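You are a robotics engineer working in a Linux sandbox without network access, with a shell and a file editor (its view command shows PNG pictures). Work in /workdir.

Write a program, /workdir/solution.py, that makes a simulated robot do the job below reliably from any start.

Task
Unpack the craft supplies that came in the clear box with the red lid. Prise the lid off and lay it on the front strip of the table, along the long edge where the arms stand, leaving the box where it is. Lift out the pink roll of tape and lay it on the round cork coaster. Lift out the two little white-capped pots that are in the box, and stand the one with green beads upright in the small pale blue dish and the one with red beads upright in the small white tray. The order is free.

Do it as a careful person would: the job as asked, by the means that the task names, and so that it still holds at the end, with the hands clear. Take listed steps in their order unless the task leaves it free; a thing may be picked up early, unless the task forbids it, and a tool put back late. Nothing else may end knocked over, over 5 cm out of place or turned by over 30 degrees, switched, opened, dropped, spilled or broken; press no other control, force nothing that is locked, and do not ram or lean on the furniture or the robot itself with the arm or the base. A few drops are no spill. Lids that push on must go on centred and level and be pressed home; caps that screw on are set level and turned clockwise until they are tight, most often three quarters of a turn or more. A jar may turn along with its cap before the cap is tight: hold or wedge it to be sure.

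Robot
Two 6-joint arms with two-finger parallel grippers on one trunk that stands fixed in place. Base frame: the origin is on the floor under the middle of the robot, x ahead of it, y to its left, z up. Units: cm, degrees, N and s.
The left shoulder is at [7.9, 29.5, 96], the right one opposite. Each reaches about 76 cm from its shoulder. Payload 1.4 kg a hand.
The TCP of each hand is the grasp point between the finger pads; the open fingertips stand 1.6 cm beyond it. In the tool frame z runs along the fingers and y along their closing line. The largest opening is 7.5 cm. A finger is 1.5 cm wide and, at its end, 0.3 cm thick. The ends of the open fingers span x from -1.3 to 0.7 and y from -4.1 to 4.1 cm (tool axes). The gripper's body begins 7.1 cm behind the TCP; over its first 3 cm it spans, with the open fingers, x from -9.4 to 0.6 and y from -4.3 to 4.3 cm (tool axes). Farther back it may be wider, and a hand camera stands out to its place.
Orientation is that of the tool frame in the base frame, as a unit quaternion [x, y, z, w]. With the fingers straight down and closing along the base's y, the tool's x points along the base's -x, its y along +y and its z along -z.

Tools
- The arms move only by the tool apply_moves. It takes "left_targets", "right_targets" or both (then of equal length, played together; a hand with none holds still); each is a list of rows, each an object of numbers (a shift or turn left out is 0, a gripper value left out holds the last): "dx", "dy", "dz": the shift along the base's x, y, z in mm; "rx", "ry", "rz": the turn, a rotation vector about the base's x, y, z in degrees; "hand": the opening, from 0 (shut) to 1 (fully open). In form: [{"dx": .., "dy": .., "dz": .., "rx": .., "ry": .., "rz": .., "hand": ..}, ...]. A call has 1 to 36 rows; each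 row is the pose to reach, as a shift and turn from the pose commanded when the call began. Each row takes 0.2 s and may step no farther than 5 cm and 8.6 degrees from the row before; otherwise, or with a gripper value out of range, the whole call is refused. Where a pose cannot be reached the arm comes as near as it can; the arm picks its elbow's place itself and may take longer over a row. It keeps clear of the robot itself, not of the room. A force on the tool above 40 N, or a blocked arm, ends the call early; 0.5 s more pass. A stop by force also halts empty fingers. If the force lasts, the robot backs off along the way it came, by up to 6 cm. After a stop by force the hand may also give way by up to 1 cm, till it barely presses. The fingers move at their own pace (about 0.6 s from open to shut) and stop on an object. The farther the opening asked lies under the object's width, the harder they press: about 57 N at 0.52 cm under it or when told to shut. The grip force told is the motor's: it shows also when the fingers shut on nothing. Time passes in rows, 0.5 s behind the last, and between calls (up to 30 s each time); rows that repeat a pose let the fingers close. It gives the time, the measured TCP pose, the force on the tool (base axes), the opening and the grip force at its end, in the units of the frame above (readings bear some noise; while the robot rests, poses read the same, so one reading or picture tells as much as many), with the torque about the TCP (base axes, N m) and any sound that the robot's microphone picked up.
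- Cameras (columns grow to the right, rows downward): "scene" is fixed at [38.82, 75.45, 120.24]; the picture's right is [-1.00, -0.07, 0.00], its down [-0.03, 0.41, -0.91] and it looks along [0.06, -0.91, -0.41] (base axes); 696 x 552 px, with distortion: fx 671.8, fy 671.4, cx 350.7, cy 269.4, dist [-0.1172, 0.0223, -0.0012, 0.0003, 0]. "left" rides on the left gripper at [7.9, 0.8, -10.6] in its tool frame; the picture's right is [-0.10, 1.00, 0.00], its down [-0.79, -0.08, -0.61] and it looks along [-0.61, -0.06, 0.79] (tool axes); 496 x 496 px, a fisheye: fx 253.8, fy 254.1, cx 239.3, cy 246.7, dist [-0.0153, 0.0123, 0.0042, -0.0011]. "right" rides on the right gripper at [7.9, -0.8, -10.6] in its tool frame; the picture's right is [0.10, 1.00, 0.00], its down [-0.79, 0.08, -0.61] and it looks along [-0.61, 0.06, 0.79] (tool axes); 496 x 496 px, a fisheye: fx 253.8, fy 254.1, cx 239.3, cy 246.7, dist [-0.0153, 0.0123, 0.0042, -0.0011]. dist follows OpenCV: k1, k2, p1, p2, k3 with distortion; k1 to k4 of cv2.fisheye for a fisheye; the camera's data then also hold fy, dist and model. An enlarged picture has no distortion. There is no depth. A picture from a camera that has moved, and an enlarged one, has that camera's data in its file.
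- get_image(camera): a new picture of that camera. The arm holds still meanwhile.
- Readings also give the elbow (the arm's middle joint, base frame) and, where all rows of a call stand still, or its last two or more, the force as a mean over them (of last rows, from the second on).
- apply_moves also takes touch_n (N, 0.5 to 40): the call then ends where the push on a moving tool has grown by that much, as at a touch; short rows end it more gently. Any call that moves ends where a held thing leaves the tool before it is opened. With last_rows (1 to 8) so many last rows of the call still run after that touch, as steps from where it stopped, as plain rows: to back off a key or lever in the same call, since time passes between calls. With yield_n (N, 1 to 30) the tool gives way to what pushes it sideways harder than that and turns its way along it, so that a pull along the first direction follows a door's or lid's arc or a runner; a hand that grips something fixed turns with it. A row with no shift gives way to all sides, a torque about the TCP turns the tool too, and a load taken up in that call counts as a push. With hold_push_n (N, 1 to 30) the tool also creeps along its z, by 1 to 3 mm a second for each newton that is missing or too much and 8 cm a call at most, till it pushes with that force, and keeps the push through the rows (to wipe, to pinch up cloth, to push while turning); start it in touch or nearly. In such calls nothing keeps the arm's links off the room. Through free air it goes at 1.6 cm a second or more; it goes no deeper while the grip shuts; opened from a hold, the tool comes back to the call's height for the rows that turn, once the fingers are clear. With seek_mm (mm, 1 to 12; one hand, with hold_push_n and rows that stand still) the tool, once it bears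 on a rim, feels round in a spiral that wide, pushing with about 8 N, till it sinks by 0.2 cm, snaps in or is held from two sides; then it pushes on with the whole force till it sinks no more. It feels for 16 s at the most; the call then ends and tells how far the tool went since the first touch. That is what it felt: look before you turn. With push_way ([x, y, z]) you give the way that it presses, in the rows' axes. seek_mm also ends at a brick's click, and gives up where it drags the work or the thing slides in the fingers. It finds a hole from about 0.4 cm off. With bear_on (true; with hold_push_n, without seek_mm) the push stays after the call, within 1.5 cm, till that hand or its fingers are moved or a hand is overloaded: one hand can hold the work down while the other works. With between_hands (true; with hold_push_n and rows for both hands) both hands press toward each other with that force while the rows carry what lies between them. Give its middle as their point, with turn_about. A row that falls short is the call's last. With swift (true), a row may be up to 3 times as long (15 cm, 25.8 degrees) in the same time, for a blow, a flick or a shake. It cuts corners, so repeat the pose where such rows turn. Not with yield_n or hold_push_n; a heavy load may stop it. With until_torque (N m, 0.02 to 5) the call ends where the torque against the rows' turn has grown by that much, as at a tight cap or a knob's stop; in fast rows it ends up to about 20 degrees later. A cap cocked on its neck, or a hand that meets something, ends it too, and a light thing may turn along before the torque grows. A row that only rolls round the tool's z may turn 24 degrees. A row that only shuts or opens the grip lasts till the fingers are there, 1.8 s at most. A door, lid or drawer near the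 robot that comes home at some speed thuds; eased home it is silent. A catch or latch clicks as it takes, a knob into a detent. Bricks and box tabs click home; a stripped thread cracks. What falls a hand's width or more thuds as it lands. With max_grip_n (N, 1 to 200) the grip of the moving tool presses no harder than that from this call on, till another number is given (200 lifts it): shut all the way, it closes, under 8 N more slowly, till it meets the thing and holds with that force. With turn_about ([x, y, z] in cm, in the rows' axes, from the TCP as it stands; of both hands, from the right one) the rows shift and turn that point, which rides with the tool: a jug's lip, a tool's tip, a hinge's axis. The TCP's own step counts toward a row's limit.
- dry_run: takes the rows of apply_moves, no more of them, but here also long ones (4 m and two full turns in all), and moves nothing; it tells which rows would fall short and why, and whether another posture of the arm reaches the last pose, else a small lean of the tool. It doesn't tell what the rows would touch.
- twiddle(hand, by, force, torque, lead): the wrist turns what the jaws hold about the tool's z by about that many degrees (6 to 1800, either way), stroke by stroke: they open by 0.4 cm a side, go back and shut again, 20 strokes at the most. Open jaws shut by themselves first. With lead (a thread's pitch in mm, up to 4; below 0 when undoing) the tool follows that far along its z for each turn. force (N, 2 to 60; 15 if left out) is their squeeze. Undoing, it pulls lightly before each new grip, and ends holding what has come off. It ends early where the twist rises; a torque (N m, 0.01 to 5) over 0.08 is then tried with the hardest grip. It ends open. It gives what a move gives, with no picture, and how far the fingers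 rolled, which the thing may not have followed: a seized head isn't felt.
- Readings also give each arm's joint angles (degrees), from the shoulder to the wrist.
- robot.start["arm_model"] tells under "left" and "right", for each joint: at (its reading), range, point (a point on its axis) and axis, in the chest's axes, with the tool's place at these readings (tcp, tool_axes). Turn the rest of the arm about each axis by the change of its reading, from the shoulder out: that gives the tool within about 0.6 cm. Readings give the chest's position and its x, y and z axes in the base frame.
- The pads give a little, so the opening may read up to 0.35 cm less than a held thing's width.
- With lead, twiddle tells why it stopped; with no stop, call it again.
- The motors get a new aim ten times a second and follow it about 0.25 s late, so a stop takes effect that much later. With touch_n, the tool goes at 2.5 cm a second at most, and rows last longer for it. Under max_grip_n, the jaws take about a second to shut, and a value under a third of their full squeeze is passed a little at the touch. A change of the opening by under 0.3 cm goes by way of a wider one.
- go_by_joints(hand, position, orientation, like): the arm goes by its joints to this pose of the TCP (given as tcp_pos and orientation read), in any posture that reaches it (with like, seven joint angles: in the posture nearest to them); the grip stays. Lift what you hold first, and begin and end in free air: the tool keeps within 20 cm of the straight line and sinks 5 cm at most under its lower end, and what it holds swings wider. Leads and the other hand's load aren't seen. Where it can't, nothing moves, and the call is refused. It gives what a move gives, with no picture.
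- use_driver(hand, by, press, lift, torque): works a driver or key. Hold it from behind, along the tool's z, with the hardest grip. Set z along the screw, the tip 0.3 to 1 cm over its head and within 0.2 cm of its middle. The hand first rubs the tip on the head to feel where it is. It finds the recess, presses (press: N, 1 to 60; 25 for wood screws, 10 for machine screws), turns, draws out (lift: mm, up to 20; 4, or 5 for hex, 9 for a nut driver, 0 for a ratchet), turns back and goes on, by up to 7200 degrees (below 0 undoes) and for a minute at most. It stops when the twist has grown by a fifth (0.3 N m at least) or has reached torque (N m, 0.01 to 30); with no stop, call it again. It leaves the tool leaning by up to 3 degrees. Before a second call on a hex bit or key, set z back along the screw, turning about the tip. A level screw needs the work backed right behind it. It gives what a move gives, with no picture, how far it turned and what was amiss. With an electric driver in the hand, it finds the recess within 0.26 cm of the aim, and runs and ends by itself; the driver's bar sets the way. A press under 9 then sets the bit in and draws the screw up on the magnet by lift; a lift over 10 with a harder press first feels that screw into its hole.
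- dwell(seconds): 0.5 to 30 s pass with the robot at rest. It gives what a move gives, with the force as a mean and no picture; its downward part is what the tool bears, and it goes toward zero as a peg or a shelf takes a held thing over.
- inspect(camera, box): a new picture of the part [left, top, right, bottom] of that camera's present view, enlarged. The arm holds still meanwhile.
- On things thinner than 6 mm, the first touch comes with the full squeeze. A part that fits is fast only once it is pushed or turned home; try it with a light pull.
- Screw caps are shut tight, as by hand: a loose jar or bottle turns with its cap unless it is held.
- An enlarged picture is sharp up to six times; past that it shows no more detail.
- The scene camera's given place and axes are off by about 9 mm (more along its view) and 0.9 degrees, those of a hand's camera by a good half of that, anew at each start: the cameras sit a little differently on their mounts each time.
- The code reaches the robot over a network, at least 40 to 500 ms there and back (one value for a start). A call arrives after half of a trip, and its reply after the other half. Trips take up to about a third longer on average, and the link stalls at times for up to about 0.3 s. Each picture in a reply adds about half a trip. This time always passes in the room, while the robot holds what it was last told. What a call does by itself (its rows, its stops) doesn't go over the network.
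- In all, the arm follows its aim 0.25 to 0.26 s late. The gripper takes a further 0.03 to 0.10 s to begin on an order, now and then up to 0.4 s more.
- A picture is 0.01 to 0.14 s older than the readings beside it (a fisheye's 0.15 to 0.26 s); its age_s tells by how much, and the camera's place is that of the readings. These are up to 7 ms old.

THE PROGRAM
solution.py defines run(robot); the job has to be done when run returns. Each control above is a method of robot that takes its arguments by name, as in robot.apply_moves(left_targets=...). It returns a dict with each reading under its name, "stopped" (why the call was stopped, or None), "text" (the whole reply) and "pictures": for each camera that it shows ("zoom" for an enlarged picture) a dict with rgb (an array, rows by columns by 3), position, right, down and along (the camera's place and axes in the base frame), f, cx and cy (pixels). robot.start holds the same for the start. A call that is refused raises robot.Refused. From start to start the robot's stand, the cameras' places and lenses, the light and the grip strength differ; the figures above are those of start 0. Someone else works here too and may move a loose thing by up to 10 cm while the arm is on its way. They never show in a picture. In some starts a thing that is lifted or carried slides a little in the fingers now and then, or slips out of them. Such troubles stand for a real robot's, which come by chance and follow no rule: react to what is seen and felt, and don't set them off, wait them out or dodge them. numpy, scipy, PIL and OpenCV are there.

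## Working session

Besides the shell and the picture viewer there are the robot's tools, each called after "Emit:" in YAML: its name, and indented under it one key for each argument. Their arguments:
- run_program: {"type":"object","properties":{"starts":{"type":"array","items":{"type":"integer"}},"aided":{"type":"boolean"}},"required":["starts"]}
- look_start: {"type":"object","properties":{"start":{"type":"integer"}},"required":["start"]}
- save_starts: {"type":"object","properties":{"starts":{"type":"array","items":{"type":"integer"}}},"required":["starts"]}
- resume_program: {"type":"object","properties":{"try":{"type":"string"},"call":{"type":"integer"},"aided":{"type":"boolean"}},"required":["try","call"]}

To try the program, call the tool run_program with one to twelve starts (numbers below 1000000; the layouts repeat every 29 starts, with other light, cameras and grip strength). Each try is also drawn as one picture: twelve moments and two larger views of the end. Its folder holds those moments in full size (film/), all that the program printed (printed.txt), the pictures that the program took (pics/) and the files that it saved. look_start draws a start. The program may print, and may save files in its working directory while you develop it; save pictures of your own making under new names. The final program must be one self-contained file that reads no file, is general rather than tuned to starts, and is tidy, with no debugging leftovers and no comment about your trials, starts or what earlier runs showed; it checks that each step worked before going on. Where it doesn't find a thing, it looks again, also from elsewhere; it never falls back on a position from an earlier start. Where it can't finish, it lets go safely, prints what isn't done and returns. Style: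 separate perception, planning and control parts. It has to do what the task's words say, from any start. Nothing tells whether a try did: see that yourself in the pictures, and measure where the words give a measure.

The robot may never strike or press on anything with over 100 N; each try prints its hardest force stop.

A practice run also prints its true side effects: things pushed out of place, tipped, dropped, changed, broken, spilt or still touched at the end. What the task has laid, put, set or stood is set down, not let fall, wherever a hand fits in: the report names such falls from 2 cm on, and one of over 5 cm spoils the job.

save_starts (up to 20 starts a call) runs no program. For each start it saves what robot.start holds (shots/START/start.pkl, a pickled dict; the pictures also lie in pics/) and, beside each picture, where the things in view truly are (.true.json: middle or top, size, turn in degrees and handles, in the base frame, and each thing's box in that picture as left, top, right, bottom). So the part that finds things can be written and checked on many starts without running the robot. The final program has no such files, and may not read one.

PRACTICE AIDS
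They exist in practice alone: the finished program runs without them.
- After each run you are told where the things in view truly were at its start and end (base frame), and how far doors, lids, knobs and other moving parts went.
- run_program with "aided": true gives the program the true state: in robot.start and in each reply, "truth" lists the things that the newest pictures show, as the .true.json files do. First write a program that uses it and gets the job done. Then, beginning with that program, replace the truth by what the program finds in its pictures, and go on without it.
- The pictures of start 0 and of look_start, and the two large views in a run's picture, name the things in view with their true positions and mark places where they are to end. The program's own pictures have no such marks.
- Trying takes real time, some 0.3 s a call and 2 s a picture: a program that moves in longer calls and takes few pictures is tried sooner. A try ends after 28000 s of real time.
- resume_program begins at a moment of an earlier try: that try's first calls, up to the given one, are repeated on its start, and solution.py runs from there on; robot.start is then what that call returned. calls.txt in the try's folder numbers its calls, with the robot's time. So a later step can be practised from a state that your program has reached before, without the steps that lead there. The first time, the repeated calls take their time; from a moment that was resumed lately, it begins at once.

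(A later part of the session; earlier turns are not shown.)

View /tmp/m.png

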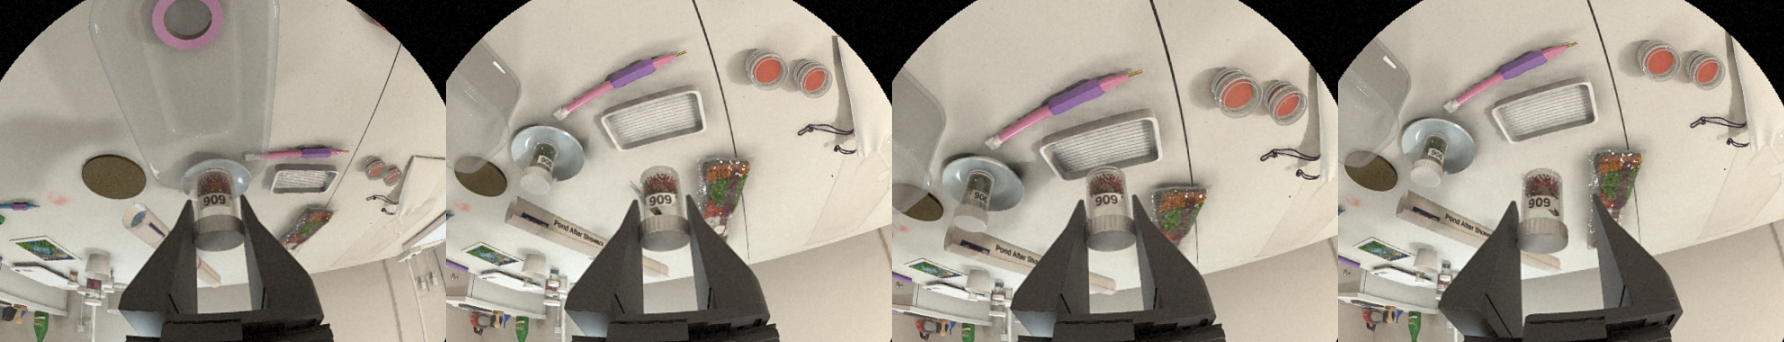

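```bash
cd /workdir && ls && wc -l src/*.py dev/*.py && cat src/1_base.py src/2_see.py
```

```text
dev
mont.py
pics
runs
shots
solution.py
src
start0
   129 src/1_base.py
   209 src/2_see.py
    60 src/2b_table.py
     4 src/2c_things.py
   196 src/3_ctl.py
   145 src/4_plan.py
   195 src/5_job.py
    42 dev/aided.py
    73 dev/ctl.py
    77 dev/ctl2.py
    11 dev/edge.py
    19 dev/exp.py
    27 dev/kin.py
   938 dev/main.py
    15 dev/mont.py
    36 dev/util.py
   100 dev/vis.py
     9 dev/vl.py
  2285 total
"""Unpack the craft box: prise off its lid, then set out the two bead pots and the roll of tape.

The file has five parts: geometry, perception, control, planning and the job itself.
Lengths are in cm, angles in degrees and forces in N, all in the robot's base frame.
"""
import re
from dataclasses import dataclass

import cv2
import numpy as np
from scipy.ndimage import gaussian_filter1d
from scipy.optimize import least_squares
from scipy.spatial.transform import Rotation

# ======================================================================================
# Geometry, and the shapes of the gripper and of the things
# ======================================================================================

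UP = np.array([0.0, 0.0, 1.0])


def unit(v):
    v = np.asarray(v, float)
    return v / (np.linalg.norm(v, axis=-1, keepdims=True) + 1e-12)


def turn(rotvec):
    return Rotation.from_rotvec(np.radians(rotvec)).as_matrix()


def rotvec(matrix):
    return np.degrees(Rotation.from_matrix(matrix).as_rotvec())


def yawed(angle):
    return turn([0, 0, angle])


def heading(v):
    return float(np.degrees(np.arctan2(v[1], v[0])))


def wrap(angle, period=360):
    return (angle + period / 2) % period - period / 2


def apart(a, b):
    """Distance between two points, seen from above."""
    return float(np.hypot(a[0] - b[0], a[1] - b[1]))


class Pose:
    """A rigid frame; `@` chains frames or carries points out of the frame."""

    def __init__(self, p=(0, 0, 0), R=np.eye(3)):
        self.p, self.R = np.array(p, float), R

    def __matmul__(self, other):
        if isinstance(other, Pose):
            return Pose(self.p + self.R @ other.p, self.R @ other.R)
        return np.asarray(other, float) @ self.R.T + self.p

    def inv(self):
        return Pose(-self.R.T @ self.p, self.R.T)

    def raised(self, dz):
        return Pose(self.p + dz * UP, self.R)

    def toward(self, other, share):
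        return Pose(self.p + share * (other.p - self.p),
                    turn(share * rotvec(other.R @ self.R.T)) @ self.R)

    def steps_to(self, other, step, angle):
        need = max(np.linalg.norm(other.p - self.p) / step,
                   np.linalg.norm(rotvec(other.R @ self.R.T)) / angle)
        return max(1, int(np.ceil(need)))

    @property
    def yaw(self):
        return heading(self.R[:, 0])


def rounded_rect(half_x, half_y, radius, z, per_corner=8):
    """Anticlockwise points on the corners of a level rounded rectangle."""
    points = []
    for k, (sx, sy) in enumerate([(1, 1), (-1, 1), (-1, -1), (1, -1)]):
        t = np.linspace(0, np.pi / 2, per_corner) + k * np.pi / 2
        points.append(np.c_[sx * (half_x - radius) + radius * np.cos(t),
                            sy * (half_y - radius) + radius * np.sin(t), np.full(per_corner, z)])
    return np.vstack(points)


def circle(radius, z, count=48):
    t = np.linspace(0, 2 * np.pi, count, endpoint=False)
    return np.c_[radius * np.cos(t), radius * np.sin(t), np.full(count, z)]


def along(corners, step):
    """Evenly spread points of a polyline, and its direction at each."""
    points, ways = [], []
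    for a, b in zip(corners, corners[1:]):
        count = max(1, round(np.linalg.norm(b - a) / step))
        points.append(a + (b - a) * ((np.arange(count) + 0.5) / count)[:, None])
        ways.append(np.tile(unit(b - a), (count, 1)))
    return np.vstack(points), np.vstack(ways)


# The gripper, in its tool frame.
FULL_OPENING = 7.5
TIP = np.array([0.0, 0.0, 1.6])
FINGER_OUTLINE = np.array([          # as the hand's camera sees it; y counts from the pad
    [0.89, 2.06, -5], [0.89, 1.15, -2.8], [0.89, 0.63, -1.6], [0.89, 0.32, 0], [0.61, 0.27, 1.6],
    [0.61, 0, 1.6], [-0.47, 0, 1.6], [-1.85, 0, 0], [-3.11, 0, -2], [-4.45, 0, -4]])

# The lid, about its middle, with x along it: its body and the two tabs at its ends.
LID_HALF = np.array([8.48, 4.9, 0.83])
LID_PARTS = [np.vstack([rounded_rect(8.48, 4.9, 2.95, -0.83), rounded_rect(8.48, 4.9, 2.95, 0.73),
                        rounded_rect(8.35, 4.77, 2.82, 0.83)])]
LID_PARTS += [np.array([[end * x, y, z] for x in (8.37, 8.62) for y in (-2.5, 2.5) for z in (-1.74, 0.38)])
              for end in (1, -1)]
LID_RIM, LID_RIM_WIDTH = 4.33, 1.15  # the middle of the raised rim along the long sides
LID_RECESS = 0.55                    # the floor inside that rim
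LID_SEATED, LID_LOOSE, LID_LYING = 5.95, 6.1, 1.3     # heights of its middle over the table

# The box and the small things, with heights over what they stand on.
BOX_HEIGHT, BOX_FLOOR = 6.1, 0.4
BOX_WALL = 4.15                      # half the outer width just under the lid
POT_RADIUS, CAP_RADIUS, POT_HEIGHT, CAP_HEIGHT = 1.35, 1.5, 4.7, 0.9
TAPE_RADIUS, TAPE_HOLE, TAPE_HEIGHT = 2.15, 1.5, 1.5


# ======================================================================================
# Perception
# ======================================================================================

class View:
    """A picture with its camera. `fix` moves the camera from its given to its estimated place."""

    def __init__(self, picture, fix=Pose()):
        self.rgb = np.asarray(picture["rgb"], np.float32)
        axes = np.array([picture["right"], picture["down"], picture["along"]], float).T
        self.pose = fix @ Pose(picture["position"], Rotation.from_matrix(axes).as_matrix())
        self.focal = np.array([picture["f"], picture.get("fy", picture["f"])], float)
        self.centre = np.array([picture["cx"], picture["cy"]], float)
        self.fisheye = picture.get("model") == "fisheye"
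        self.dist = np.array(picture.get("dist", np.zeros(5)), float)
        self.clear = np.ones(self.rgb.shape[:2], np.uint8)

    @property
    def eye(self):
        return self.pose.p

    def project(self, points):
        c = (np.asarray(points, float) - self.eye) @ self.pose.R
        if self.fisheye:
            r = np.hypot(c[..., :1], c[..., 1:2]) + 1e-12
            t = np.arctan2(r, c[..., 2:])
            xy = c[..., :2] * t * np.polyval(np.r_[self.dist[::-1], 1], t * t) / r
        else:
            k1, k2, p1, p2, k3 = self.dist
            x, y = np.moveaxis(np.clip(c[..., :2] / np.maximum(c[..., 2:], 1e-3), -1.2, 1.2), -1, 0)
            rr = x * x + y * y
            grow = 1 + rr * (k1 + rr * (k2 + rr * k3))
            xy = np.stack([x * grow + 2 * p1 * x * y + p2 * (rr + 2 * x * x),
                           y * grow + 2 * p2 * x * y + p1 * (rr + 2 * y * y)], -1)
        return xy * self.focal + self.centre

    def rays(self, pixels):
        xy = (np.asarray(pixels, float) - self.centre) / self.focal
        if self.fisheye:
            t = r = np.linalg.norm(xy, axis=1) + 1e-12
            for _ in range(6):
                t = r / np.polyval(np.r_[self.dist[::-1], 1], t * t)
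            c = np.c_[xy * (np.sin(t) / r)[:, None], np.cos(t)]
        else:
            c = unit(np.c_[cv2.undistortPoints(xy[:, None], np.eye(3), self.dist)[:, 0], np.ones(len(xy))])
        return c @ self.pose.R.T

    def on_plane(self, pixels, z):
        rays = self.rays(pixels)
        return self.eye + rays * ((z - self.eye[2]) / np.minimum(rays[:, 2], -1e-3))[:, None]

    def edge(self, points, ways):
        """Pixels of a contour and their outward normals; it runs anticlockwise to the eye."""
        pixels = self.project(points)
        way = unit(self.project(points + 0.02 * ways) - pixels)
        return pixels, np.stack([-way[..., 1], way[..., 0]], -1)

    def shows(self, pixels):
        return sample(self.clear, pixels, cv2.BORDER_CONSTANT) > 0.99

    def hide_gripper(self, tool, opening):
        """Mark the gripper, and the dark corners of the fisheye, as telling nothing."""
        self.clear[:] = 0
        cv2.circle(self.clear, tuple(int(c) for c in self.centre), int(1.06 * self.focal[0]), 1, -1)
        shapes = [np.array([[0.6, y, z] for y, z in ((-8, -6), (8, -6), (8, -10), (-8, -10))]) + [[-6, 0, 0]]]
        for side in (1, -1):
            finger = np.vstack([FINGER_OUTLINE, [[-7, 0, -7], [-7, 4, -8], [0.9, 3.5, -7.5]]])
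            shapes.append((finger + [0, opening / 2, 0]) * [1, side, 1])
        for shape in shapes:
            outline = self.project(tool @ along(np.vstack([shape, shape[:1]]), 0.3)[0]).round().astype(np.int32)
            cv2.fillPoly(self.clear, [outline], 0)
            cv2.polylines(self.clear, [outline], True, 0, 5)
        self.clear[int(self.project(tool @ [-6, 0, -6])[1]):] = 0


def sample(image, pixels, border=cv2.BORDER_REPLICATE):
    pixels = np.asarray(pixels, np.float32)
    grid = pixels.reshape(-1 if pixels.ndim < 3 else len(pixels), 1 if pixels.ndim < 3 else -1, 2)
    values = cv2.remap(image.astype(np.float32), grid, None, cv2.INTER_LINEAR, borderMode=border)
    return values.reshape(pixels.shape[:-1] + image.shape[2:])


def blur(image, sigma):
    return cv2.GaussianBlur(image, (0, 0), sigma)


def steepest_rise(image, pixels, normals, reach):
    """Along each normal, the point where the image rises most steeply, and that slope."""
    offsets = np.arange(-reach, reach + 0.01, 0.5)
    slope = np.gradient(sample(image, pixels[:, None] + normals[:, None] * offsets[:, None]), 0.5, axis=1)
    k = np.clip(slope.argmax(1), 1, len(offsets) - 2)
    before, peak, after = (slope[np.arange(len(k)), k + d] for d in (-1, 0, 1))
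    fine = np.clip(0.5 * (before - after) / np.minimum(before - 2 * peak + after, -1e-9), -1, 1)
    return pixels + normals * (offsets[k] + 0.5 * fine)[:, None], peak


def fit_camera_mount(picture, tool, opening):
    """How the hand's camera truly sits, from where it sees its own fingers.

    Returns the correction in the tool frame and the fit's error in pixels.
    """
    view = View(picture, tool.inv())
    parts = [along(((FINGER_OUTLINE + [0, opening / 2, 0]) * [1, side, 1])[::side], 0.25) for side in (1, -1)]
    points, ways = (np.vstack(part) for part in zip(*parts))
    given = view.pose
    image = blur(view.rgb[..., 0], 0.8)

    def seen_with(x):
        view.pose = Pose(given.p + x[:3], turn(x[3:]) @ given.R)
        return view.edge(points, ways)

    pixels, normals = seen_with(np.zeros(6))
    shifts = np.mgrid[-28:29:2, -28:29:2].reshape(2, -1).T
    level = np.log(blur(image, 1.5) + 10)
    contrast = sample(level, pixels + 3 * normals + shifts[:, None]) - sample(level, pixels - 3 * normals + shifts[:, None])
    rough = pixels + shifts[np.clip(contrast, -0.4, 0.4).mean(1).argmax()]
    x = least_squares(lambda x: np.r_[0.2 * (seen_with(x)[0] - rough).ravel(), x / 0.3], np.zeros(6)).x
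    for reach in (8, 6, 4, 3, 2):
        pixels, normals = seen_with(x)
        found, _ = steepest_rise(image, pixels, normals, reach)
        fit = least_squares(lambda x: np.r_[((seen_with(x)[0] - found) * normals).sum(1) / 0.6, x / 0.35],
                            x, loss="soft_l1")
        x = fit.x
    seen_with(x)
    return view.pose @ given.inv(), 0.6 * float(np.median(np.abs(fit.fun[:-6])))


# ---- The lid -------------------------------------------------------------------------

def red_patches(view):
    """Masks of the larger red patches, largest first."""
    rgb = blur(view.rgb, 0.7)
    r, g, b = np.moveaxis(rgb, -1, 0)
    red = (r - g - np.abs(g - b)) / (r + g + b + 30) > 0.12
    _, labels, stats, _ = cv2.connectedComponentsWithStats(red.astype(np.uint8))
    return [labels == k for k in 1 + np.argsort(-stats[1:, cv2.CC_STAT_AREA])[:4]
            if stats[k, cv2.CC_STAT_AREA] > 500]


def free_outline(view, mask, count=250, reach=3.0):
    """Sub-pixel points of a red patch's outline, where it lies before a lighter ground."""
    contour = max(cv2.findContours(mask.astype(np.uint8), cv2.RETR_EXTERNAL, cv2.CHAIN_APPROX_NONE)[0], key=len)
    contour = gaussian_filter1d(contour[:, 0].astype(float), 1.5, axis=0, mode="wrap")
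    way = unit(np.roll(contour, -2, 0) - np.roll(contour, 2, 0))
    every = max(1, len(contour) // count)
    pixels, normals = contour[::every], np.c_[-way[:, 1], way[:, 0]][::every]
    offsets = np.linspace(-reach, reach, 25)
    profile = sample(view.rgb, pixels[:, None] + normals[:, None] * offsets[:, None])
    inner, outer = profile[:, :3].mean(1), profile[:, -3:].mean(1)
    step = outer - inner
    crossed = ((profile - inner[:, None]) * step[:, None]).sum(2) / ((step * step).sum(1) + 1e-6)[:, None]
    pixels = pixels + normals * (reach * 25 / 24 * (1 - 2 * np.clip(crossed, 0, 1).mean(1)))[:, None]
    lighter = outer.sum(1) > 0.95 * inner.sum(1)
    neutral = (outer[:, 0] - outer[:, 1]) / (outer.sum(1) + 30) < 0.08
    return pixels[lighter & neutral & view.shows(pixels)]


def outside_hull(points, corners):
    hull = corners[cv2.convexHull(corners.astype(np.float32), returnPoints=False)[:, 0]]
    sides = np.roll(hull, -1, 0) - hull
    normals = unit(np.c_[sides[:, 1], -sides[:, 0]])
    return (points @ normals.T - (hull * normals).sum(1)).max(1)


def fit_lid(view, pixels, guess, spread, lean):
    """The lid's pose from its outline, and the share of the outline that this pose explains."""
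    rays = view.rays(pixels)
    ahead = unit(rays.mean(0))
    across = unit(np.cross(view.pose.R[:, 1], ahead))
    axes = np.c_[across, np.cross(ahead, across), ahead]
    rays = rays @ axes
    flat, to_pixels = rays[:, :2] / rays[:, 2:], np.abs(rays[:, 2]) ** 1.5 * view.focal[0]

    def pose(x):
        return Pose(guess.p + x[:3], turn(x[3:]) @ guess.R)

    def misses(x):
        parts = [(pose(x) @ part - view.eye) @ axes for part in LID_PARTS]
        gaps = np.min([outside_hull(flat, c[:, :2] / np.maximum(c[:, 2:], 0.5)) for c in parts], 0)
        return np.r_[gaps * to_pixels, x[:3] / spread, x[3:] / lean]

    x = np.zeros(6)
    for loss, scale in (("soft_l1", 5), ("cauchy", 0.7)):
        x = least_squares(misses, x, loss=loss, f_scale=scale, x_scale=[1, 1, 1, 5, 5, 5], max_nfev=40).x
    return pose(x), float(np.mean(np.abs(misses(x)[:-6]) < 1.0))


def find_lid(view, height, near=None, sure=False):
    """The lid's pose in this view, or None. `near` is where it was last seen;
    `sure` says that the camera's place has already been corrected in this posture."""
    spread, lean = (0.7, 1.5) if sure else (2.0, 4.0)
    for mask in red_patches(view):
        pixels = free_outline(view, mask)
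        if len(pixels) < 60:
            continue
        guesses = [] if near is None else [near]
        top = view.on_plane(np.argwhere(mask)[::7, ::-1], height + LID_HALF[2] / 2)
        middle, size, angle = cv2.minAreaRect(top[:, :2].astype(np.float32))
        if 9 < max(size) < 32:
            yaw = wrap(angle + (90 if size[1] > size[0] else 0), 180)
            guesses.append(Pose([*middle, height], yawed(yaw)))
        for guess in guesses:
            pose, explained = fit_lid(view, pixels, guess, spread if guess is near else 2.0, lean)
            spans = np.ptp(pixels, axis=0).max() > 0.6 * np.ptp(view.project(pose @ LID_PARTS[0]), axis=0).max()
            if explained > 0.7 and spans and abs(pose.p[2] - height) < 4 and pose.R[2, 2] > 0.97:
                return pose
    return None
```

```bash
cd /workdir && cat src/2b_table.py src/2c_things.py src/3_ctl.py
```

```text
# ---- The table -----------------------------------------------------------------------

class Overhead:
    """A view redrawn to scale as if from straight above, for things at one height.
    Rows run along x and columns along y."""

    def __init__(self, view, centre, half, z, cell):
        self.cell, self.z = cell, z
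        self.xs, self.ys = (c + np.arange(-h, h, cell) for c, h in zip(centre[:2], np.broadcast_to(half, 2)))
        self.points = np.stack([*np.meshgrid(self.xs, self.ys, indexing="ij"),
                                np.full((len(self.xs), len(self.ys)), z)], -1)
        pixels = view.project(self.points)
        self.rgb, self.shown = sample(view.rgb, pixels), view.shows(pixels)

    def pixels(self, points):
        return (np.asarray(points)[..., 1::-1] - [self.ys[0], self.xs[0]]) / self.cell


def chroma(rgb):
    return rgb / (rgb.sum(-1, keepdims=True) + 1e-3)


def table_colour(view, near, z):
    """The table's colour in this view: that of the lighter half of what lies round a place."""
    above = Overhead(view, near, 14, z, 0.4)
    rgb = above.rgb[above.shown] if above.shown.any() else view.rgb.reshape(-1, 3)
    return np.median(rgb[rgb.sum(1) >= np.median(rgb.sum(1))], axis=0)


def bare_table(above, colour):
    """Where an overhead picture shows nothing but the table, lit or shaded."""
    rgb = cv2.medianBlur(above.rgb, 5) / colour
    return (np.abs(chroma(rgb) - 1 / 3).sum(-1) < 0.07) & (rgb.mean(-1) > 0.4)


def find_front_edge(view, box, z):
    """A frame on the table's near edge, abreast of the box and with x into the table, or None."""
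    above = Overhead(view, box - [16, 0, 0], (24, 36), z, 0.2)
    bare = bare_table(above, table_colour(view, box, z))
    evidence = np.where(above.shown, bare - 0.5, 0).astype(np.float32)
    depths, offsets = np.arange(-34, -4, 0.2), np.arange(-34, 34, 0.5)
    best, edge = 0.3, None
    for angle in np.arange(-15, 15.1, 1.0):
        lines = Pose(box, yawed(angle)) @ np.stack(np.broadcast_arrays(depths[:, None], offsets, 0), -1)
        profile = sample(evidence, above.pixels(lines), cv2.BORDER_CONSTANT).mean(1)
        rise = np.convolve(profile, np.r_[np.ones(8), -np.ones(8)] / 8, "same")
        if rise.max() > best:
            best = rise.max()
            edge = Pose([*box[:2], z], yawed(angle)) @ Pose([depths[rise.argmax()] - 0.1, 0, 0])
    return edge


def is_bare(view, spot, half):
    """Whether the view shows a rectangle of the table to be free."""
    above = Overhead(view, spot.p, max(half) + 3, spot.p[2], 0.2)
    inside = (np.abs((spot.inv() @ above.points)[..., :2]) < half).all(-1)
    taken = ~bare_table(above, table_colour(view, spot.p, spot.p[2])) & above.shown
    return above.shown[inside].mean() > 0.7 and taken[inside].mean() < 0.01


def find_things(view, kind, near, radius, z):
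    return []


# ======================================================================================
# Control
# ======================================================================================

class Chain:
    """Kinematics of one arm."""

    JOINTS = [0, 1, 3, 4, 5, 6]      # of the seven readings, those that belong to a real joint

    def __init__(self, model, chest):
        self.rest, self.range = (np.array(model[k], float)[self.JOINTS] for k in ("at", "range"))
        self.points = chest @ np.array(model["point"])[self.JOINTS]
        self.axes = unit(np.array(model["axis"])[self.JOINTS]) @ chest.R.T
        self.tool = chest @ Pose(model["tcp"], Rotation.from_matrix(np.array(model["tool_axes"]).T).as_matrix())

    def forward(self, q):
        """The tool's pose and its Jacobian (per radian)."""
        frame, points, axes = Pose(), [], []
        for point, axis, spin in zip(self.points, self.axes, turn(self.axes * (q - self.rest)[:, None])):
            points.append(frame @ point)
            axes.append(frame.R @ axis)
            frame = frame @ Pose(point - spin @ point, spin)
        tool = frame @ self.tool
        return tool, np.vstack([np.cross(axes, tool.p - np.array(points)).T, np.array(axes).T])

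    def within(self, q, margin):
        return np.clip(q, self.range[:, 0] + margin, self.range[:, 1] - margin)

    def inverse(self, goal, q, margin=0.0):
        """Joint angles that come nearest to the goal, and by how much they miss it."""
        weight = np.array([1, 1, 1, 10, 10, 10.0])
        for _ in range(30):
            tool, jacobian = self.forward(q)
            error = np.r_[goal.p - tool.p, np.radians(rotvec(goal.R @ tool.R.T))] * weight
            if np.linalg.norm(error) < 2e-3:
                break
            jacobian = jacobian * weight[:, None]
            step = np.degrees(np.linalg.solve(jacobian.T @ jacobian + 0.05 * np.eye(6), jacobian.T @ error))
            moved = self.within(q + step * min(1, 15 / np.abs(step).max()), margin)
            if np.abs(moved - q).max() < 1e-3:
                break
            q = moved
        return q, float(np.linalg.norm(error))


class Arm:
    """One arm: where it truly is, and what must be commanded to get it somewhere."""

    DEAD_BAND = np.array([0.2, 0.62, 0.4, 0.3, 0.4, 0.25])     # lag of each joint by friction
    STIFFNESS = np.array([75, 75, 75, 10, 30, 10.0])           # N m per radian

    def __init__(self, name, reply):
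        self.name, self.side = name, 1 if name == "left" else -1
        chest = Pose(reply["chest position"], Rotation.from_matrix(np.array(reply["chest axes"]).T).as_matrix())
        self.chain = Chain(reply["arm_model"][name], chest)
        self.error = Pose()          # the true tool in the frame of the read one
        self.mount = Pose()          # the true camera from the given one, in the tool frame
        self.sag = np.zeros(6)       # the joints' steady lag, learnt on the way
        self.read(reply)
        self.commanded = self.reading

    def read(self, reply):
        self.reading = Pose(reply[self.name + "_tcp_pos"],
                            Rotation.from_quat(reply[self.name + "_orientation"]).as_matrix())
        self.opening = reply[self.name + "_opening"]
        self.q = self.chain.inverse(self.reading, np.array(reply[self.name + "_joint angles"])[Chain.JOINTS])[0]

    @property
    def pose(self):
        return self.reading @ self.error

    @property
    def shoulder(self):
        return self.chain.points[0]

    def view(self, picture):
        view = View(picture, self.pose @ self.mount @ self.reading.inv())
        view.hide_gripper(self.pose, self.opening)
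        return view

    def correct(self, fix):
        """Take in that the tool is truly at `fix @ pose`."""
        self.error = self.reading.inv() @ fix @ self.pose

    def reaches(self, *poses):
        q = self.chain.rest
        for pose in poses:
            q, miss = self.chain.inverse(pose, q, margin=2.5)
            if miss > 0.05:
                return False
        return True

    def commands(self, path, loads=None):
        """Poses to command for a path, leading each joint by its friction, sag and load.

        A load is a force and the point of the tool at which it is to be exerted.
        """
        q, slack, out = self.q, self.q, []
        self.lead = np.zeros(6)
        for k, pose in enumerate(path):
            q = self.chain.inverse(pose @ self.error.inv(), q)[0]
            slack = np.clip(slack, q - 0.15, q + 0.15)
            self.lead = (q - slack) / 0.15
            aim = q + self.sag + self.DEAD_BAND * self.lead
            if loads is not None:
                force, point = loads[k]
                jacobian = self.chain.forward(q)[1]
                torque = jacobian.T @ np.r_[force, np.cross(pose.R @ point, force)] / 100
                aim = aim + np.degrees(torque / self.STIFFNESS)
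            out.append(self.chain.forward(self.chain.within(aim, 0.3))[0])
        return out

    def learn_sag(self):
        """After a move through free air: what of the joints' lag is not friction."""
        lag = self.chain.inverse(self.commanded, self.q)[0] - self.q
        self.sag = np.where(np.abs(self.lead) > 0.99,
                            0.4 * self.sag + 0.6 * (lag - self.DEAD_BAND * self.lead),
                            np.clip(self.sag, lag - 1.2 * self.DEAD_BAND, lag + 1.2 * self.DEAD_BAND))


class Rig:
    """The robot's controls: both arms, the cameras and the microphone."""

    MAX_ROWS = 36

    def __init__(self, robot):
        self.robot = robot
        self.arms = [Arm(name, robot.start) for name in ("left", "right")]
        self.sounds = []

    def take(self, reply):
        for arm in self.arms:
            if arm.name + "_tcp_pos" in reply:
                arm.read(reply)
        for line in reply["text"].splitlines():
            if line.startswith("heard"):
                self.sounds += re.findall(r"[a-z]+", line)[1:]
        return reply

    def picture(self, camera):
        return self.take(self.robot.get_image(camera=camera))["pictures"][camera]

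    def look(self, arm):
        return arm.view(self.picture(arm.name))

    def play(self, commands, openings=None, **options):
        """Run equally long lists of commanded poses. Returns why it stopped early, or None."""
        rows, last = [], {arm: arm.commanded for arm in commands}
        for poses in zip(*commands.values()):
            row = dict(zip(commands, poses))
            count = max(last[arm].steps_to(row[arm], 4.8, 8.3) for arm in row)
            rows += [{arm: last[arm].toward(row[arm], (k + 1) / count) for arm in row} for k in range(count)]
            last = row
        for first in range(0, len(rows), self.MAX_ROWS):
            chunk = rows[first:first + self.MAX_ROWS]
            targets = {arm.name + "_targets": [self.row(arm, row[arm], (openings or {}).get(arm)) for row in chunk]
                       for arm in commands}
            reply = self.take(self.robot.apply_moves(**targets, **options))
            for arm in commands:
                arm.commanded = chunk[-1][arm]
                if reply["stopped"] or arm.name + " hand out of reach" in reply["text"]:
                    arm.commanded, arm.sag, arm.lead = arm.reading, np.zeros(6), np.zeros(6)
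            if reply["stopped"]:
                return reply["stopped"]
        return None

    @staticmethod
    def row(arm, pose, opening):
        numbers = np.r_[10 * (pose.p - arm.commanded.p), rotvec(pose.R @ arm.commanded.R.T)]
        row = dict(zip(("dx", "dy", "dz", "rx", "ry", "rz"), map(float, numbers)))
        if opening is not None:
            row["hand"] = min(1.0, opening / FULL_OPENING)
        return row

    def move(self, goals, step=3.0, opening=None, exact=False, touching=False):
        """Straight moves of one or both arms. `exact` takes up what is left of the way;
        `touching` says that something may be in the way."""
        for _ in range(3 if exact else 1):
            count = max(arm.pose.steps_to(goal, step, 6) for arm, goal in goals.items())
            commands = {arm: arm.commands([arm.pose.toward(goal, (k + 1) / count) for k in range(count)])
                        for arm, goal in goals.items()}
            stopped = self.play(commands, dict.fromkeys(goals, opening))
            if stopped:
                return stopped
            if not touching:
                for arm in goals:
                    arm.learn_sag()
            if all(np.linalg.norm(arm.pose.p - goal.p) < 0.15 for arm, goal in goals.items()):
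                break
        return None

    def grip(self, arm, opening, force=200):
        """Work the fingers, with the arm at rest."""
        return self.play({arm: [arm.commanded] * 4}, {arm: opening}, max_grip_n=force)
```

```bash
cd /workdir && cat src/4_plan.py src/5_job.py dev/aided.py dev/vl.py dev/build.sh dev/last.sh solution.py
```

```text
# ======================================================================================
# Planning
# ======================================================================================

FINGERS_DOWN = np.diag([-1.0, 1.0, -1.0])


def pointing(yaw, tilt):
    """Fingers down, leaning out by `tilt` toward `yaw`, and closing across that way."""
    return yawed(yaw) @ turn([0, -tilt, 0]) @ FINGERS_DOWN


def tool_at(point, axes, tool_point=TIP):
    return Pose(point - axes @ tool_point, axes)


def rest_pose(arm):
    return Pose(arm.shoulder * [1, 1, 0] + [22, 3 * arm.side, arm.shoulder[2] + 4], pointing(0, 0))


def lookout(arm, target, height, tilt=20, yaw=None):
    """A pose over the target from which the camera sees it clear of the fingers, or None."""
    outward = heading(target - arm.shoulder)
    for back in (0, 5, 10, 15):
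        spot = target + height * UP - yawed(outward) @ [back, 0, 0]
        for lean in range(tilt, 50, 5):
            pose = tool_at(spot, pointing(outward / 2 if yaw is None else yaw, lean))
            if arm.reaches(pose):
                return pose
    return None


PRISE_OPENING = 4.6


def lever_tip(arm):
    """The inner edge of the lower fingertip of a hand that comes from its side of the box."""
    return TIP + [0, arm.side * PRISE_OPENING / 2, 0]


def lever_pose(arm, lid, out, up, pitch):
    """That fingertip beside the lid's long side, `out` and `up` from the lid's middle."""
    axes = lid.R @ turn([-arm.side * (90 - pitch), 0, 0]) @ FINGERS_DOWN
    return tool_at(lid @ [0, arm.side * out, up], axes, lever_tip(arm))


@dataclass
class Grasp:
    arm: Arm
    hold: Pose           # the tool in the frame of the thing, turned by `yaw`
    yaw: float
    opening: float

    def at(self, point, yaw=None):
        return Pose(point, yawed(self.yaw if yaw is None else yaw)) @ self.hold


def plan_lid_grasp(arms, lid):
    """A pinch of the raised rim from above, on the arm's own side of the lid."""
    for tilt in range(0, 31, 5):
        for arm in sorted(arms, key=lambda arm: apart(arm.shoulder, lid.p)):
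            hold = tool_at(np.array([0, arm.side * LID_RIM, LID_RECESS]), pointing(0, tilt))
            grasp = Grasp(arm, hold, wrap(lid.yaw, 180), 2.5)
            if arm.reaches(grasp.at(lid.p), grasp.at(lid.p).raised(5)):
                return grasp
    return None


def lid_spots(edge, side):
    """Places for the lid on the front strip, lengthwise along the edge, nearest first."""
    return [edge @ Pose([LID_HALF[1] + 2.8, side * offset, 0], yawed(-90 * side)) for offset in (21, 25, 29, 33, 37)]


def gripper_points(arm, opening):
    """Points on the hull of the fingers, the gripper's body and the camera, in the tool frame."""
    points = [[x, side * (opening / 2 + thick), TIP[2] - d]
              for d in np.arange(0, 8.1, 0.5) for side in (1, -1) for thick in (0, 0.3 + 0.32 * d)
              for x in np.linspace(0.7, -0.5 - 0.72 * d, 3)]
    points += [[x, y, z] for x in (0.6, -4.4, -9.4) for y in np.linspace(-4.3, 4.3, 5) for z in (-7.1, -10)]
    points += [[7.9 + x, 0.8 * arm.side + y, -10.6 + z] for x in (-1.5, 1.5) for y in (-1.5, 1.5) for z in (-1.5, 1.5)]
    return np.array(points)


def room_to_box(points, box):
    """How far the points stay from the walls of the open box."""
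    local = box.inv() @ points
    height = np.clip(local[:, 2] / BOX_HEIGHT, 0, 1)
    corner = np.abs(local[:, :2]) - np.c_[4.6 + 0.6 * height, 1.1 + 0.5 * height]
    outward = np.linalg.norm(np.maximum(corner, 0), axis=1) + np.minimum(corner.max(1), 0) - 2.4
    sideways = np.maximum(-outward, outward - 0.5)
    return float(np.maximum(sideways, local[:, 2] - BOX_HEIGHT).min())


def room_to_cylinder(points, foot, radius, height):
    offset = points - foot
    return float(np.maximum(np.hypot(offset[:, 0], offset[:, 1]) - radius, offset[:, 2] - height).min())


def room(grasp, pose, box, cylinders):
    """The least clearance of the open hand at a pose and on its way up from there."""
    points = pose @ gripper_points(grasp.arm, grasp.opening)
    points = np.vstack([points + lift * UP for lift in (0, 1.5, 3)])
    return min([room_to_box(points, box)] + [room_to_cylinder(points, *cylinder) for cylinder in cylinders])


def plan_release(grasp, place, box, cylinders):
    """The hand's turn for setting the held thing down at a place, or None."""
    outward = heading(place - grasp.arm.shoulder)
    for yaw in sorted(outward + np.arange(-90, 91, 10), key=lambda yaw: abs(yaw - 0.8 * outward)):
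        pose = grasp.at(place, yaw)
        if room(grasp, pose, box, cylinders) > 0.7 and grasp.arm.reaches(pose, pose.raised(5)):
            return yaw
    return None


def plan_grasp(arms, kind, foot, place, box, cylinders):
    """The grasp with most room that also lets the same hand set the thing down at its place.

    A pot is taken by its cap. The open fingers don't fit round the tape in the box,
    so it is taken by its wall, with one finger in the hole.
    """
    options = []
    for arm in arms:
        outward = heading(foot - arm.shoulder)
        for yaw in wrap(box.yaw, 15) + np.arange(-105, 106, 15):
            for tilt in range(15, 46, 5):
                if kind == "tape":
                    holds = [tool_at(np.array([0, side * 1.55, 0.35]), pointing(0, tilt)) for side in (1, -1)]
                else:
                    holds = [tool_at((POT_HEIGHT - CAP_HEIGHT / 2) * UP, pointing(0, tilt), np.array([-0.7, 0, 0]))]
                for hold in holds:
                    grasp = Grasp(arm, hold, yaw, 2.5 if kind == "tape" else 4.2)
                    free = min(room(grasp, grasp.at(foot), box, cylinders), 0.8)
                    options.append((free - 0.012 * tilt - 0.001 * abs(yaw - outward), grasp))
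    options.sort(key=lambda option: -option[0])
    hopeless = set()
    for _, grasp in options:
        key, pose = (grasp.arm, tuple(grasp.hold.p)), grasp.at(foot)
        if key not in hopeless and grasp.arm.reaches(pose, pose.raised(7)):
            if plan_release(grasp, place, box, cylinders) is not None:
                return grasp
            hopeless.add(key)
    return None


# ======================================================================================
# The job
# ======================================================================================

class Trouble(Exception):
    """A step did not work."""


class Job:
    def __init__(self, robot):
        self.rig = Rig(robot)
        self.arms = self.rig.arms
        self.table = None
        self.box = None

    def note(self, *a):
        pass

    def move(self, arm, goal, **options):
        stopped = self.rig.move({arm: goal}, **options)
        if stopped:
            raise Trouble(stopped)

    def travel(self, arm, goal, step=3.0, opening=None, exact=False):
        """Up, over the things on the table, and down."""
        safe = self.table + 10.5
        if apart(arm.pose.p, goal.p) > 2.5:
            if arm.pose.p[2] < safe - 1:
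                self.move(arm, arm.pose.raised(safe - arm.pose.p[2]), step=min(step, 2))
            if goal.p[2] < safe - 1:
                self.move(arm, goal.raised(safe - goal.p[2]), step=step, opening=opening)
        self.move(arm, goal, step=step, opening=opening, exact=exact)

    def make_way(self, arm):
        for other in self.arms:
            if other is not arm and apart(other.pose.p, rest_pose(other).p) > 4:
                self.travel(other, rest_pose(other))

    def feel_down(self, arm, goal, depths):
        """Sink past the goal till something bears the hand; then stop pressing."""
        for depth in depths:
            self.rig.move({arm: goal.raised(-depth)}, step=0.4, touching=True)
            borne = arm.pose.p[2] > goal.p[2] - depth + 0.25
            self.note("feel", depth, arm.pose.p - goal.p, borne)
            if borne:
                break
        return borne

    # ---- The lid ----
    def begin(self):
        start = self.rig.robot.start["pictures"]
        views = [View(start["scene"])]
        for arm in self.arms:
            arm.mount, error = fit_camera_mount(start[arm.name], arm.pose, arm.opening)
            self.note("mount", arm.mount.p, error)
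            views.append(arm.view(start[arm.name]))
        lids = [lid for lid in (find_lid(view, 80) for view in views) if lid]
        self.table = float(np.median([lid.p[2] for lid in lids])) - LID_SEATED
        self.lid = Pose(np.median([lid.p for lid in lids], axis=0), yawed(lids[-1].yaw))

    def see_lid(self, arm, height, sure=False):
        view = self.rig.look(arm)
        lid = find_lid(view, self.table + height, self.lid, sure)
        if lid is None:
            raise Trouble("lid not seen")
        level = turn(np.degrees(np.cross(lid.R[:, 2], UP)))
        fix = Pose(arm.pose.p - level @ arm.pose.p, level)
        fix = fix.raised(self.table + height - (fix @ lid).p[2])
        arm.correct(fix)
        view.pose = fix @ view.pose
        self.lid = Pose((fix @ lid).p, yawed(wrap((fix @ lid).yaw, 180)))
        self.note("lid", arm.name, self.lid.p, round(self.lid.yaw, 1), "fix", rotvec(level), fix.p[2] - (arm.pose.p - level @ arm.pose.p)[2])
        return self.lid, view

    def prise(self, push):
        lids = dict.fromkeys(self.arms, self.lid)
        drift = dict.fromkeys(self.arms, 0.0)

        def poses(out, up, pitch):
            return {arm: lever_pose(arm, lids[arm], out, up, pitch) for arm in self.arms}

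        def press(forces, pitches):
            commands = {}
            for arm in self.arms:
                inward = lids[arm].R @ [0, -arm.side, 0]
                commands[arm] = arm.commands([lever_pose(arm, lids[arm] @ Pose([-drift[arm] * force / push, 0, 0]), BOX_WALL, -0.9, pitch) for force, pitch in zip(forces, pitches)],
                                             [(force * inward, lever_tip(arm)) for force in forces])
            r = self.rig.play(commands)
            self.note("press", pitches[-1], r, *[lids[arm].inv() @ (arm.pose @ lever_tip(arm)) for arm in self.arms], self.rig.sounds)
            return r

        self.rig.move(poses(10, 8, 10), opening=PRISE_OPENING)
        for out, up, sure in ((8, 3.2, False), (6.5, 1.2, True)):
            self.rig.move(poses(out, up, 10))
            for arm in self.arms:
                lids[arm] = self.see_lid(arm, LID_SEATED, sure)[0]
        self.rig.move(poses(5.6, -1.5, 10), exact=True)
        self.rig.move(poses(4.5, -1.5, 10), step=0.4)
        self.rig.move(poses(4.3, -0.85, 10), step=0.3, touching=True)
        press(np.linspace(0, push, 7)[1:], [10] * 6)
        for pitch in (18, 26, 34, 41):
            for arm in self.arms:
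                drift[arm] += 0.7 * (lids[arm].inv() @ (arm.pose @ lever_tip(arm)))[0]
            press([push] * 6, np.linspace(pitch - 8, pitch, 7)[1:])
        press(np.linspace(push, 0, 7)[1:], [pitch] * 6)
        self.rig.move(poses(6.5, -1.0, pitch), step=0.3)
        self.rig.move(poses(10, 8, 45))
        return self.lid_is_loose()

    def lid_is_loose(self):
        return [sound for sound in self.rig.sounds if sound in ("pop", "snap")][-1:] == ["pop"]

    def lay_lid(self):
        self.rig.move({arm: tool_at(self.lid.p + [-9, 13 * arm.side, 10], pointing(0, 5)) for arm in self.arms})
        grasp = plan_lid_grasp(self.arms, self.lid)
        arm = grasp.arm
        for other in sorted(self.arms, key=lambda a: a is arm):
            lid, view = self.see_lid(other, LID_LOOSE)
        edge = find_front_edge(view, lid.p, self.table)
        self.note("edge", edge and (edge.p - lid.p, edge.yaw))
        spots = lid_spots(edge, arm.side)
        self.note("bare", [is_bare(view, spot, LID_HALF[:2] + 1.5) for spot in spots])
        self.make_way(arm)
        self.travel(arm, grasp.at(self.lid.p).raised(5), opening=grasp.opening)
        lid, view = self.see_lid(arm, LID_LOOSE)
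        spot = spots[0]
        self.box = Pose([*lid.p[:2], self.table], lid.R)
        self.move(arm, grasp.at(lid.p, lid.yaw).raised(1.5), exact=True)
        lid, view = self.see_lid(arm, LID_LOOSE, True)
        self.move(arm, grasp.at(lid.p, lid.yaw).raised(0.9), exact=True)
        self.feel_down(arm, grasp.at(lid.p, lid.yaw), (0.35,))
        self.rig.grip(arm, 0)
        self.note("lid grip", arm.opening, self.rig.sounds)
        self.move(arm, grasp.at(lid.p, lid.yaw).raised(2.8), step=0.4)
        self.note("lid up", arm.opening, self.rig.sounds)
        self.move(arm, grasp.at(lid @ [0, 13 * arm.side, 2.8], lid.yaw), step=1.5)
        self.move(arm, grasp.at(spot.p + 3.5 * UP, spot.yaw), step=1.5)
        self.rig.look(arm)
        self.move(arm, grasp.at(spot.p + 2.3 * UP, spot.yaw), step=1)
        self.feel_down(arm, grasp.at(spot.p + LID_LYING * UP, spot.yaw), (0.5, 1.0))
        self.rig.move({arm: arm.pose}, touching=True)
        self.rig.grip(arm, grasp.opening)
        self.move(arm, arm.pose.raised(7), step=1.5)
        self.rig.look(arm)

    # ---- The things ----
    def spot(self, arm, name):
        raise NotImplementedError

    def transfer(self, name, place_name, kind):
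        foot, place = self.spot(None, name), self.spot(None, place_name)
        grasp = plan_grasp(self.arms, kind, foot, place, self.box, self.cylinders(name))
        arm = grasp.arm
        self.note("grasp", name, arm.name, round(grasp.yaw), round(np.degrees(np.arccos(-grasp.hold.R[2, 2]))), round(room(grasp, grasp.at(foot), self.box, self.cylinders(name)), 2))
        self.make_way(arm)
        low = 7.2 if kind == "tape" else 3.8
        self.travel(arm, grasp.at(foot).raised(low + 4), opening=grasp.opening)
        foot = self.spot(arm, name)
        self.move(arm, grasp.at(foot).raised(low), exact=True)
        foot = self.spot(arm, name)
        self.move(arm, grasp.at(foot), step=0.8, touching=True)
        self.note("down", arm.pose.p - grasp.at(foot).p)
        self.rig.look(arm)
        self.rig.grip(arm, 0, 25)
        self.note("grip", arm.opening)
        self.move(arm, grasp.at(foot).raised(7.3), step=1, exact=True)
        self.rig.look(arm)
        yaw = plan_release(grasp, place, self.box, self.cylinders(name))
        self.move(arm, grasp.at(place, yaw).raised(7.3), step=2)
        place = self.spot(arm, place_name)
        self.move(arm, grasp.at(place, yaw).raised(3), step=1.5, exact=True)
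        place = self.spot(arm, place_name)
        self.move(arm, grasp.at(place, yaw).raised(1.2), step=1, exact=True)
        self.feel_down(arm, grasp.at(place, yaw), (0.6, 1.2))
        self.rig.move({arm: arm.pose}, touching=True)
        self.rig.grip(arm, grasp.opening + (kind == "pot") * 0.6)
        self.move(arm, arm.pose.raised(7), step=1.5)
        self.rig.look(arm)

    def run(self):
        self.begin()
        for push in (23, 27, 30):
            if self.prise(push):
                break
        self.lay_lid()
        for arm, offset, height in ((self.arms[0], [0, 0, 0], 15), (self.arms[0], [16, 4, 0], 20), (self.arms[1], [14, -8, 0], 20)):
            self.make_way(arm)
            self.travel(arm, lookout(arm, self.box.p + offset, height), opening=FULL_OPENING)
            self.rig.look(arm)
        self.transfer("green", "dish", "pot")
        self.transfer("red", "tray", "pot")
        self.transfer("tape", "coaster", "tape")
        self.make_way(None)
import main,pickle,traceback
from main import *
np.set_printoptions(precision=2,suppress=True,linewidth=200)
NAMES=dict(green='pot of green drills',red='pot of red drills',tape='roll of washi tape',dish='small glazed dish',tray='white drill tray',coaster='round cork coaster')
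class Logged:
    """records views and truth"""
    def hook(s,robot):
        s.truth={t['name']:t for t in robot.start.get('truth') or []};s.log=[];s.lines=[]
        rig=s.rig;take=rig.take;look=rig.look
        def take2(r):
            for t in r.get('truth') or []:s.truth[t['name']]=t
            ex=[l for l in r['text'].split('\n') if l and not l.startswith(('left_','right_','time','chest','left joints allow','right joints allow','heard: pop','stops so far','stopped'))]
            if (ex and not r.get('pictures')) or r['stopped']:s.note('TXT',r['time'],r['stopped'],ex)
            return take(r)
        def look2(arm):
            pic=rig.picture(arm.name);v=arm.view(pic)
            s.log.append(dict(cam=arm.name,png=cv2.imencode('.png',pic['rgb'])[1],pic={k:x for k,x in pic.items() if k!='rgb'},pose=(v.pose.p,v.pose.R),tool=(arm.pose.p,arm.pose.R),read=(arm.reading.p,arm.reading.R),opening=arm.opening,truth=dict(s.truth),table=s.table,box=s.box and (s.box.p,s.box.R),line=len(s.lines)))
            return v
        rig.take=take2;rig.look=look2
    def note(s,*a):
        s.lines.append(' '.join('%.2f'%x if isinstance(x,float) else str(x) for x in a))
    def dump(s):
        pickle.dump(s.log,open('views.pkl','wb'));open('notes.txt','w').write('\n'.join(s.lines)+'\n')
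class Aided(Logged,Job):
    def spot(s,arm,name):
        if arm:s.rig.look(arm)
        t=s.truth[NAMES[name]];z=dict(dish=.38,tray=.25,coaster=.5).get(name,t['foot_top_z'][0]-74)
        return np.r_[np.array(t['centre'][:2])+s.off,s.table+z]
    def see_lid(s,arm,height,sure=False):
        lid,v=super().see_lid(arm,height,sure)
        if height==LID_LOOSE:
            fix=Pose(np.r_[np.array(s.truth['lid']['centre'][:2])-lid.p[:2],0]);arm.correct(fix);v.pose=fix@v.pose;s.lid=fix@lid
        return s.lid,v
    def lay_lid(s):
        b=np.array(s.truth['food box']['centre'][:2]);super().lay_lid();s.off=np.zeros(2);s.note('box err',s.box.p[:2]-b,s.table);s.box.p[:2]=b
    def cylinders(s,name):
        return [(s.spot(None,n),*((2.15,1.5) if n=='tape' else (1.5,4.7))) for n in('green','red','tape') if n!=name and NAMES[n] in s.truth]
def run(robot):
    j=Aided(robot);j.hook(robot)
    try:j.run()
    except Exception:print(traceback.format_exc()[-300:])
    j.dump()
import sys;sys.path[:0]=['/workdir/dev','/workdir']
from aided import *
from mont import mont
def views(d):
    out=[]
    for e in pickle.load(open(d+'/views.pkl','rb')):
        v=View(dict(e['pic'],rgb=cv2.imdecode(e['png'],1)));v.pose=Pose(*e['pose']);v.hide_gripper(Pose(*e['tool']),e['opening']);v.e=e;out.append(v)
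    return out
def bgr(v,g=.8):return (255*(v.rgb[:,:,::-1]/255)**g).astype(np.uint8).copy()
cd /workdir; cat src/[0-9]*.py > dev/main.py
ls -dt /workdir/runs/* | head -1
import sys;sys.path.insert(0,'/workdir/dev')
from aided import run
```

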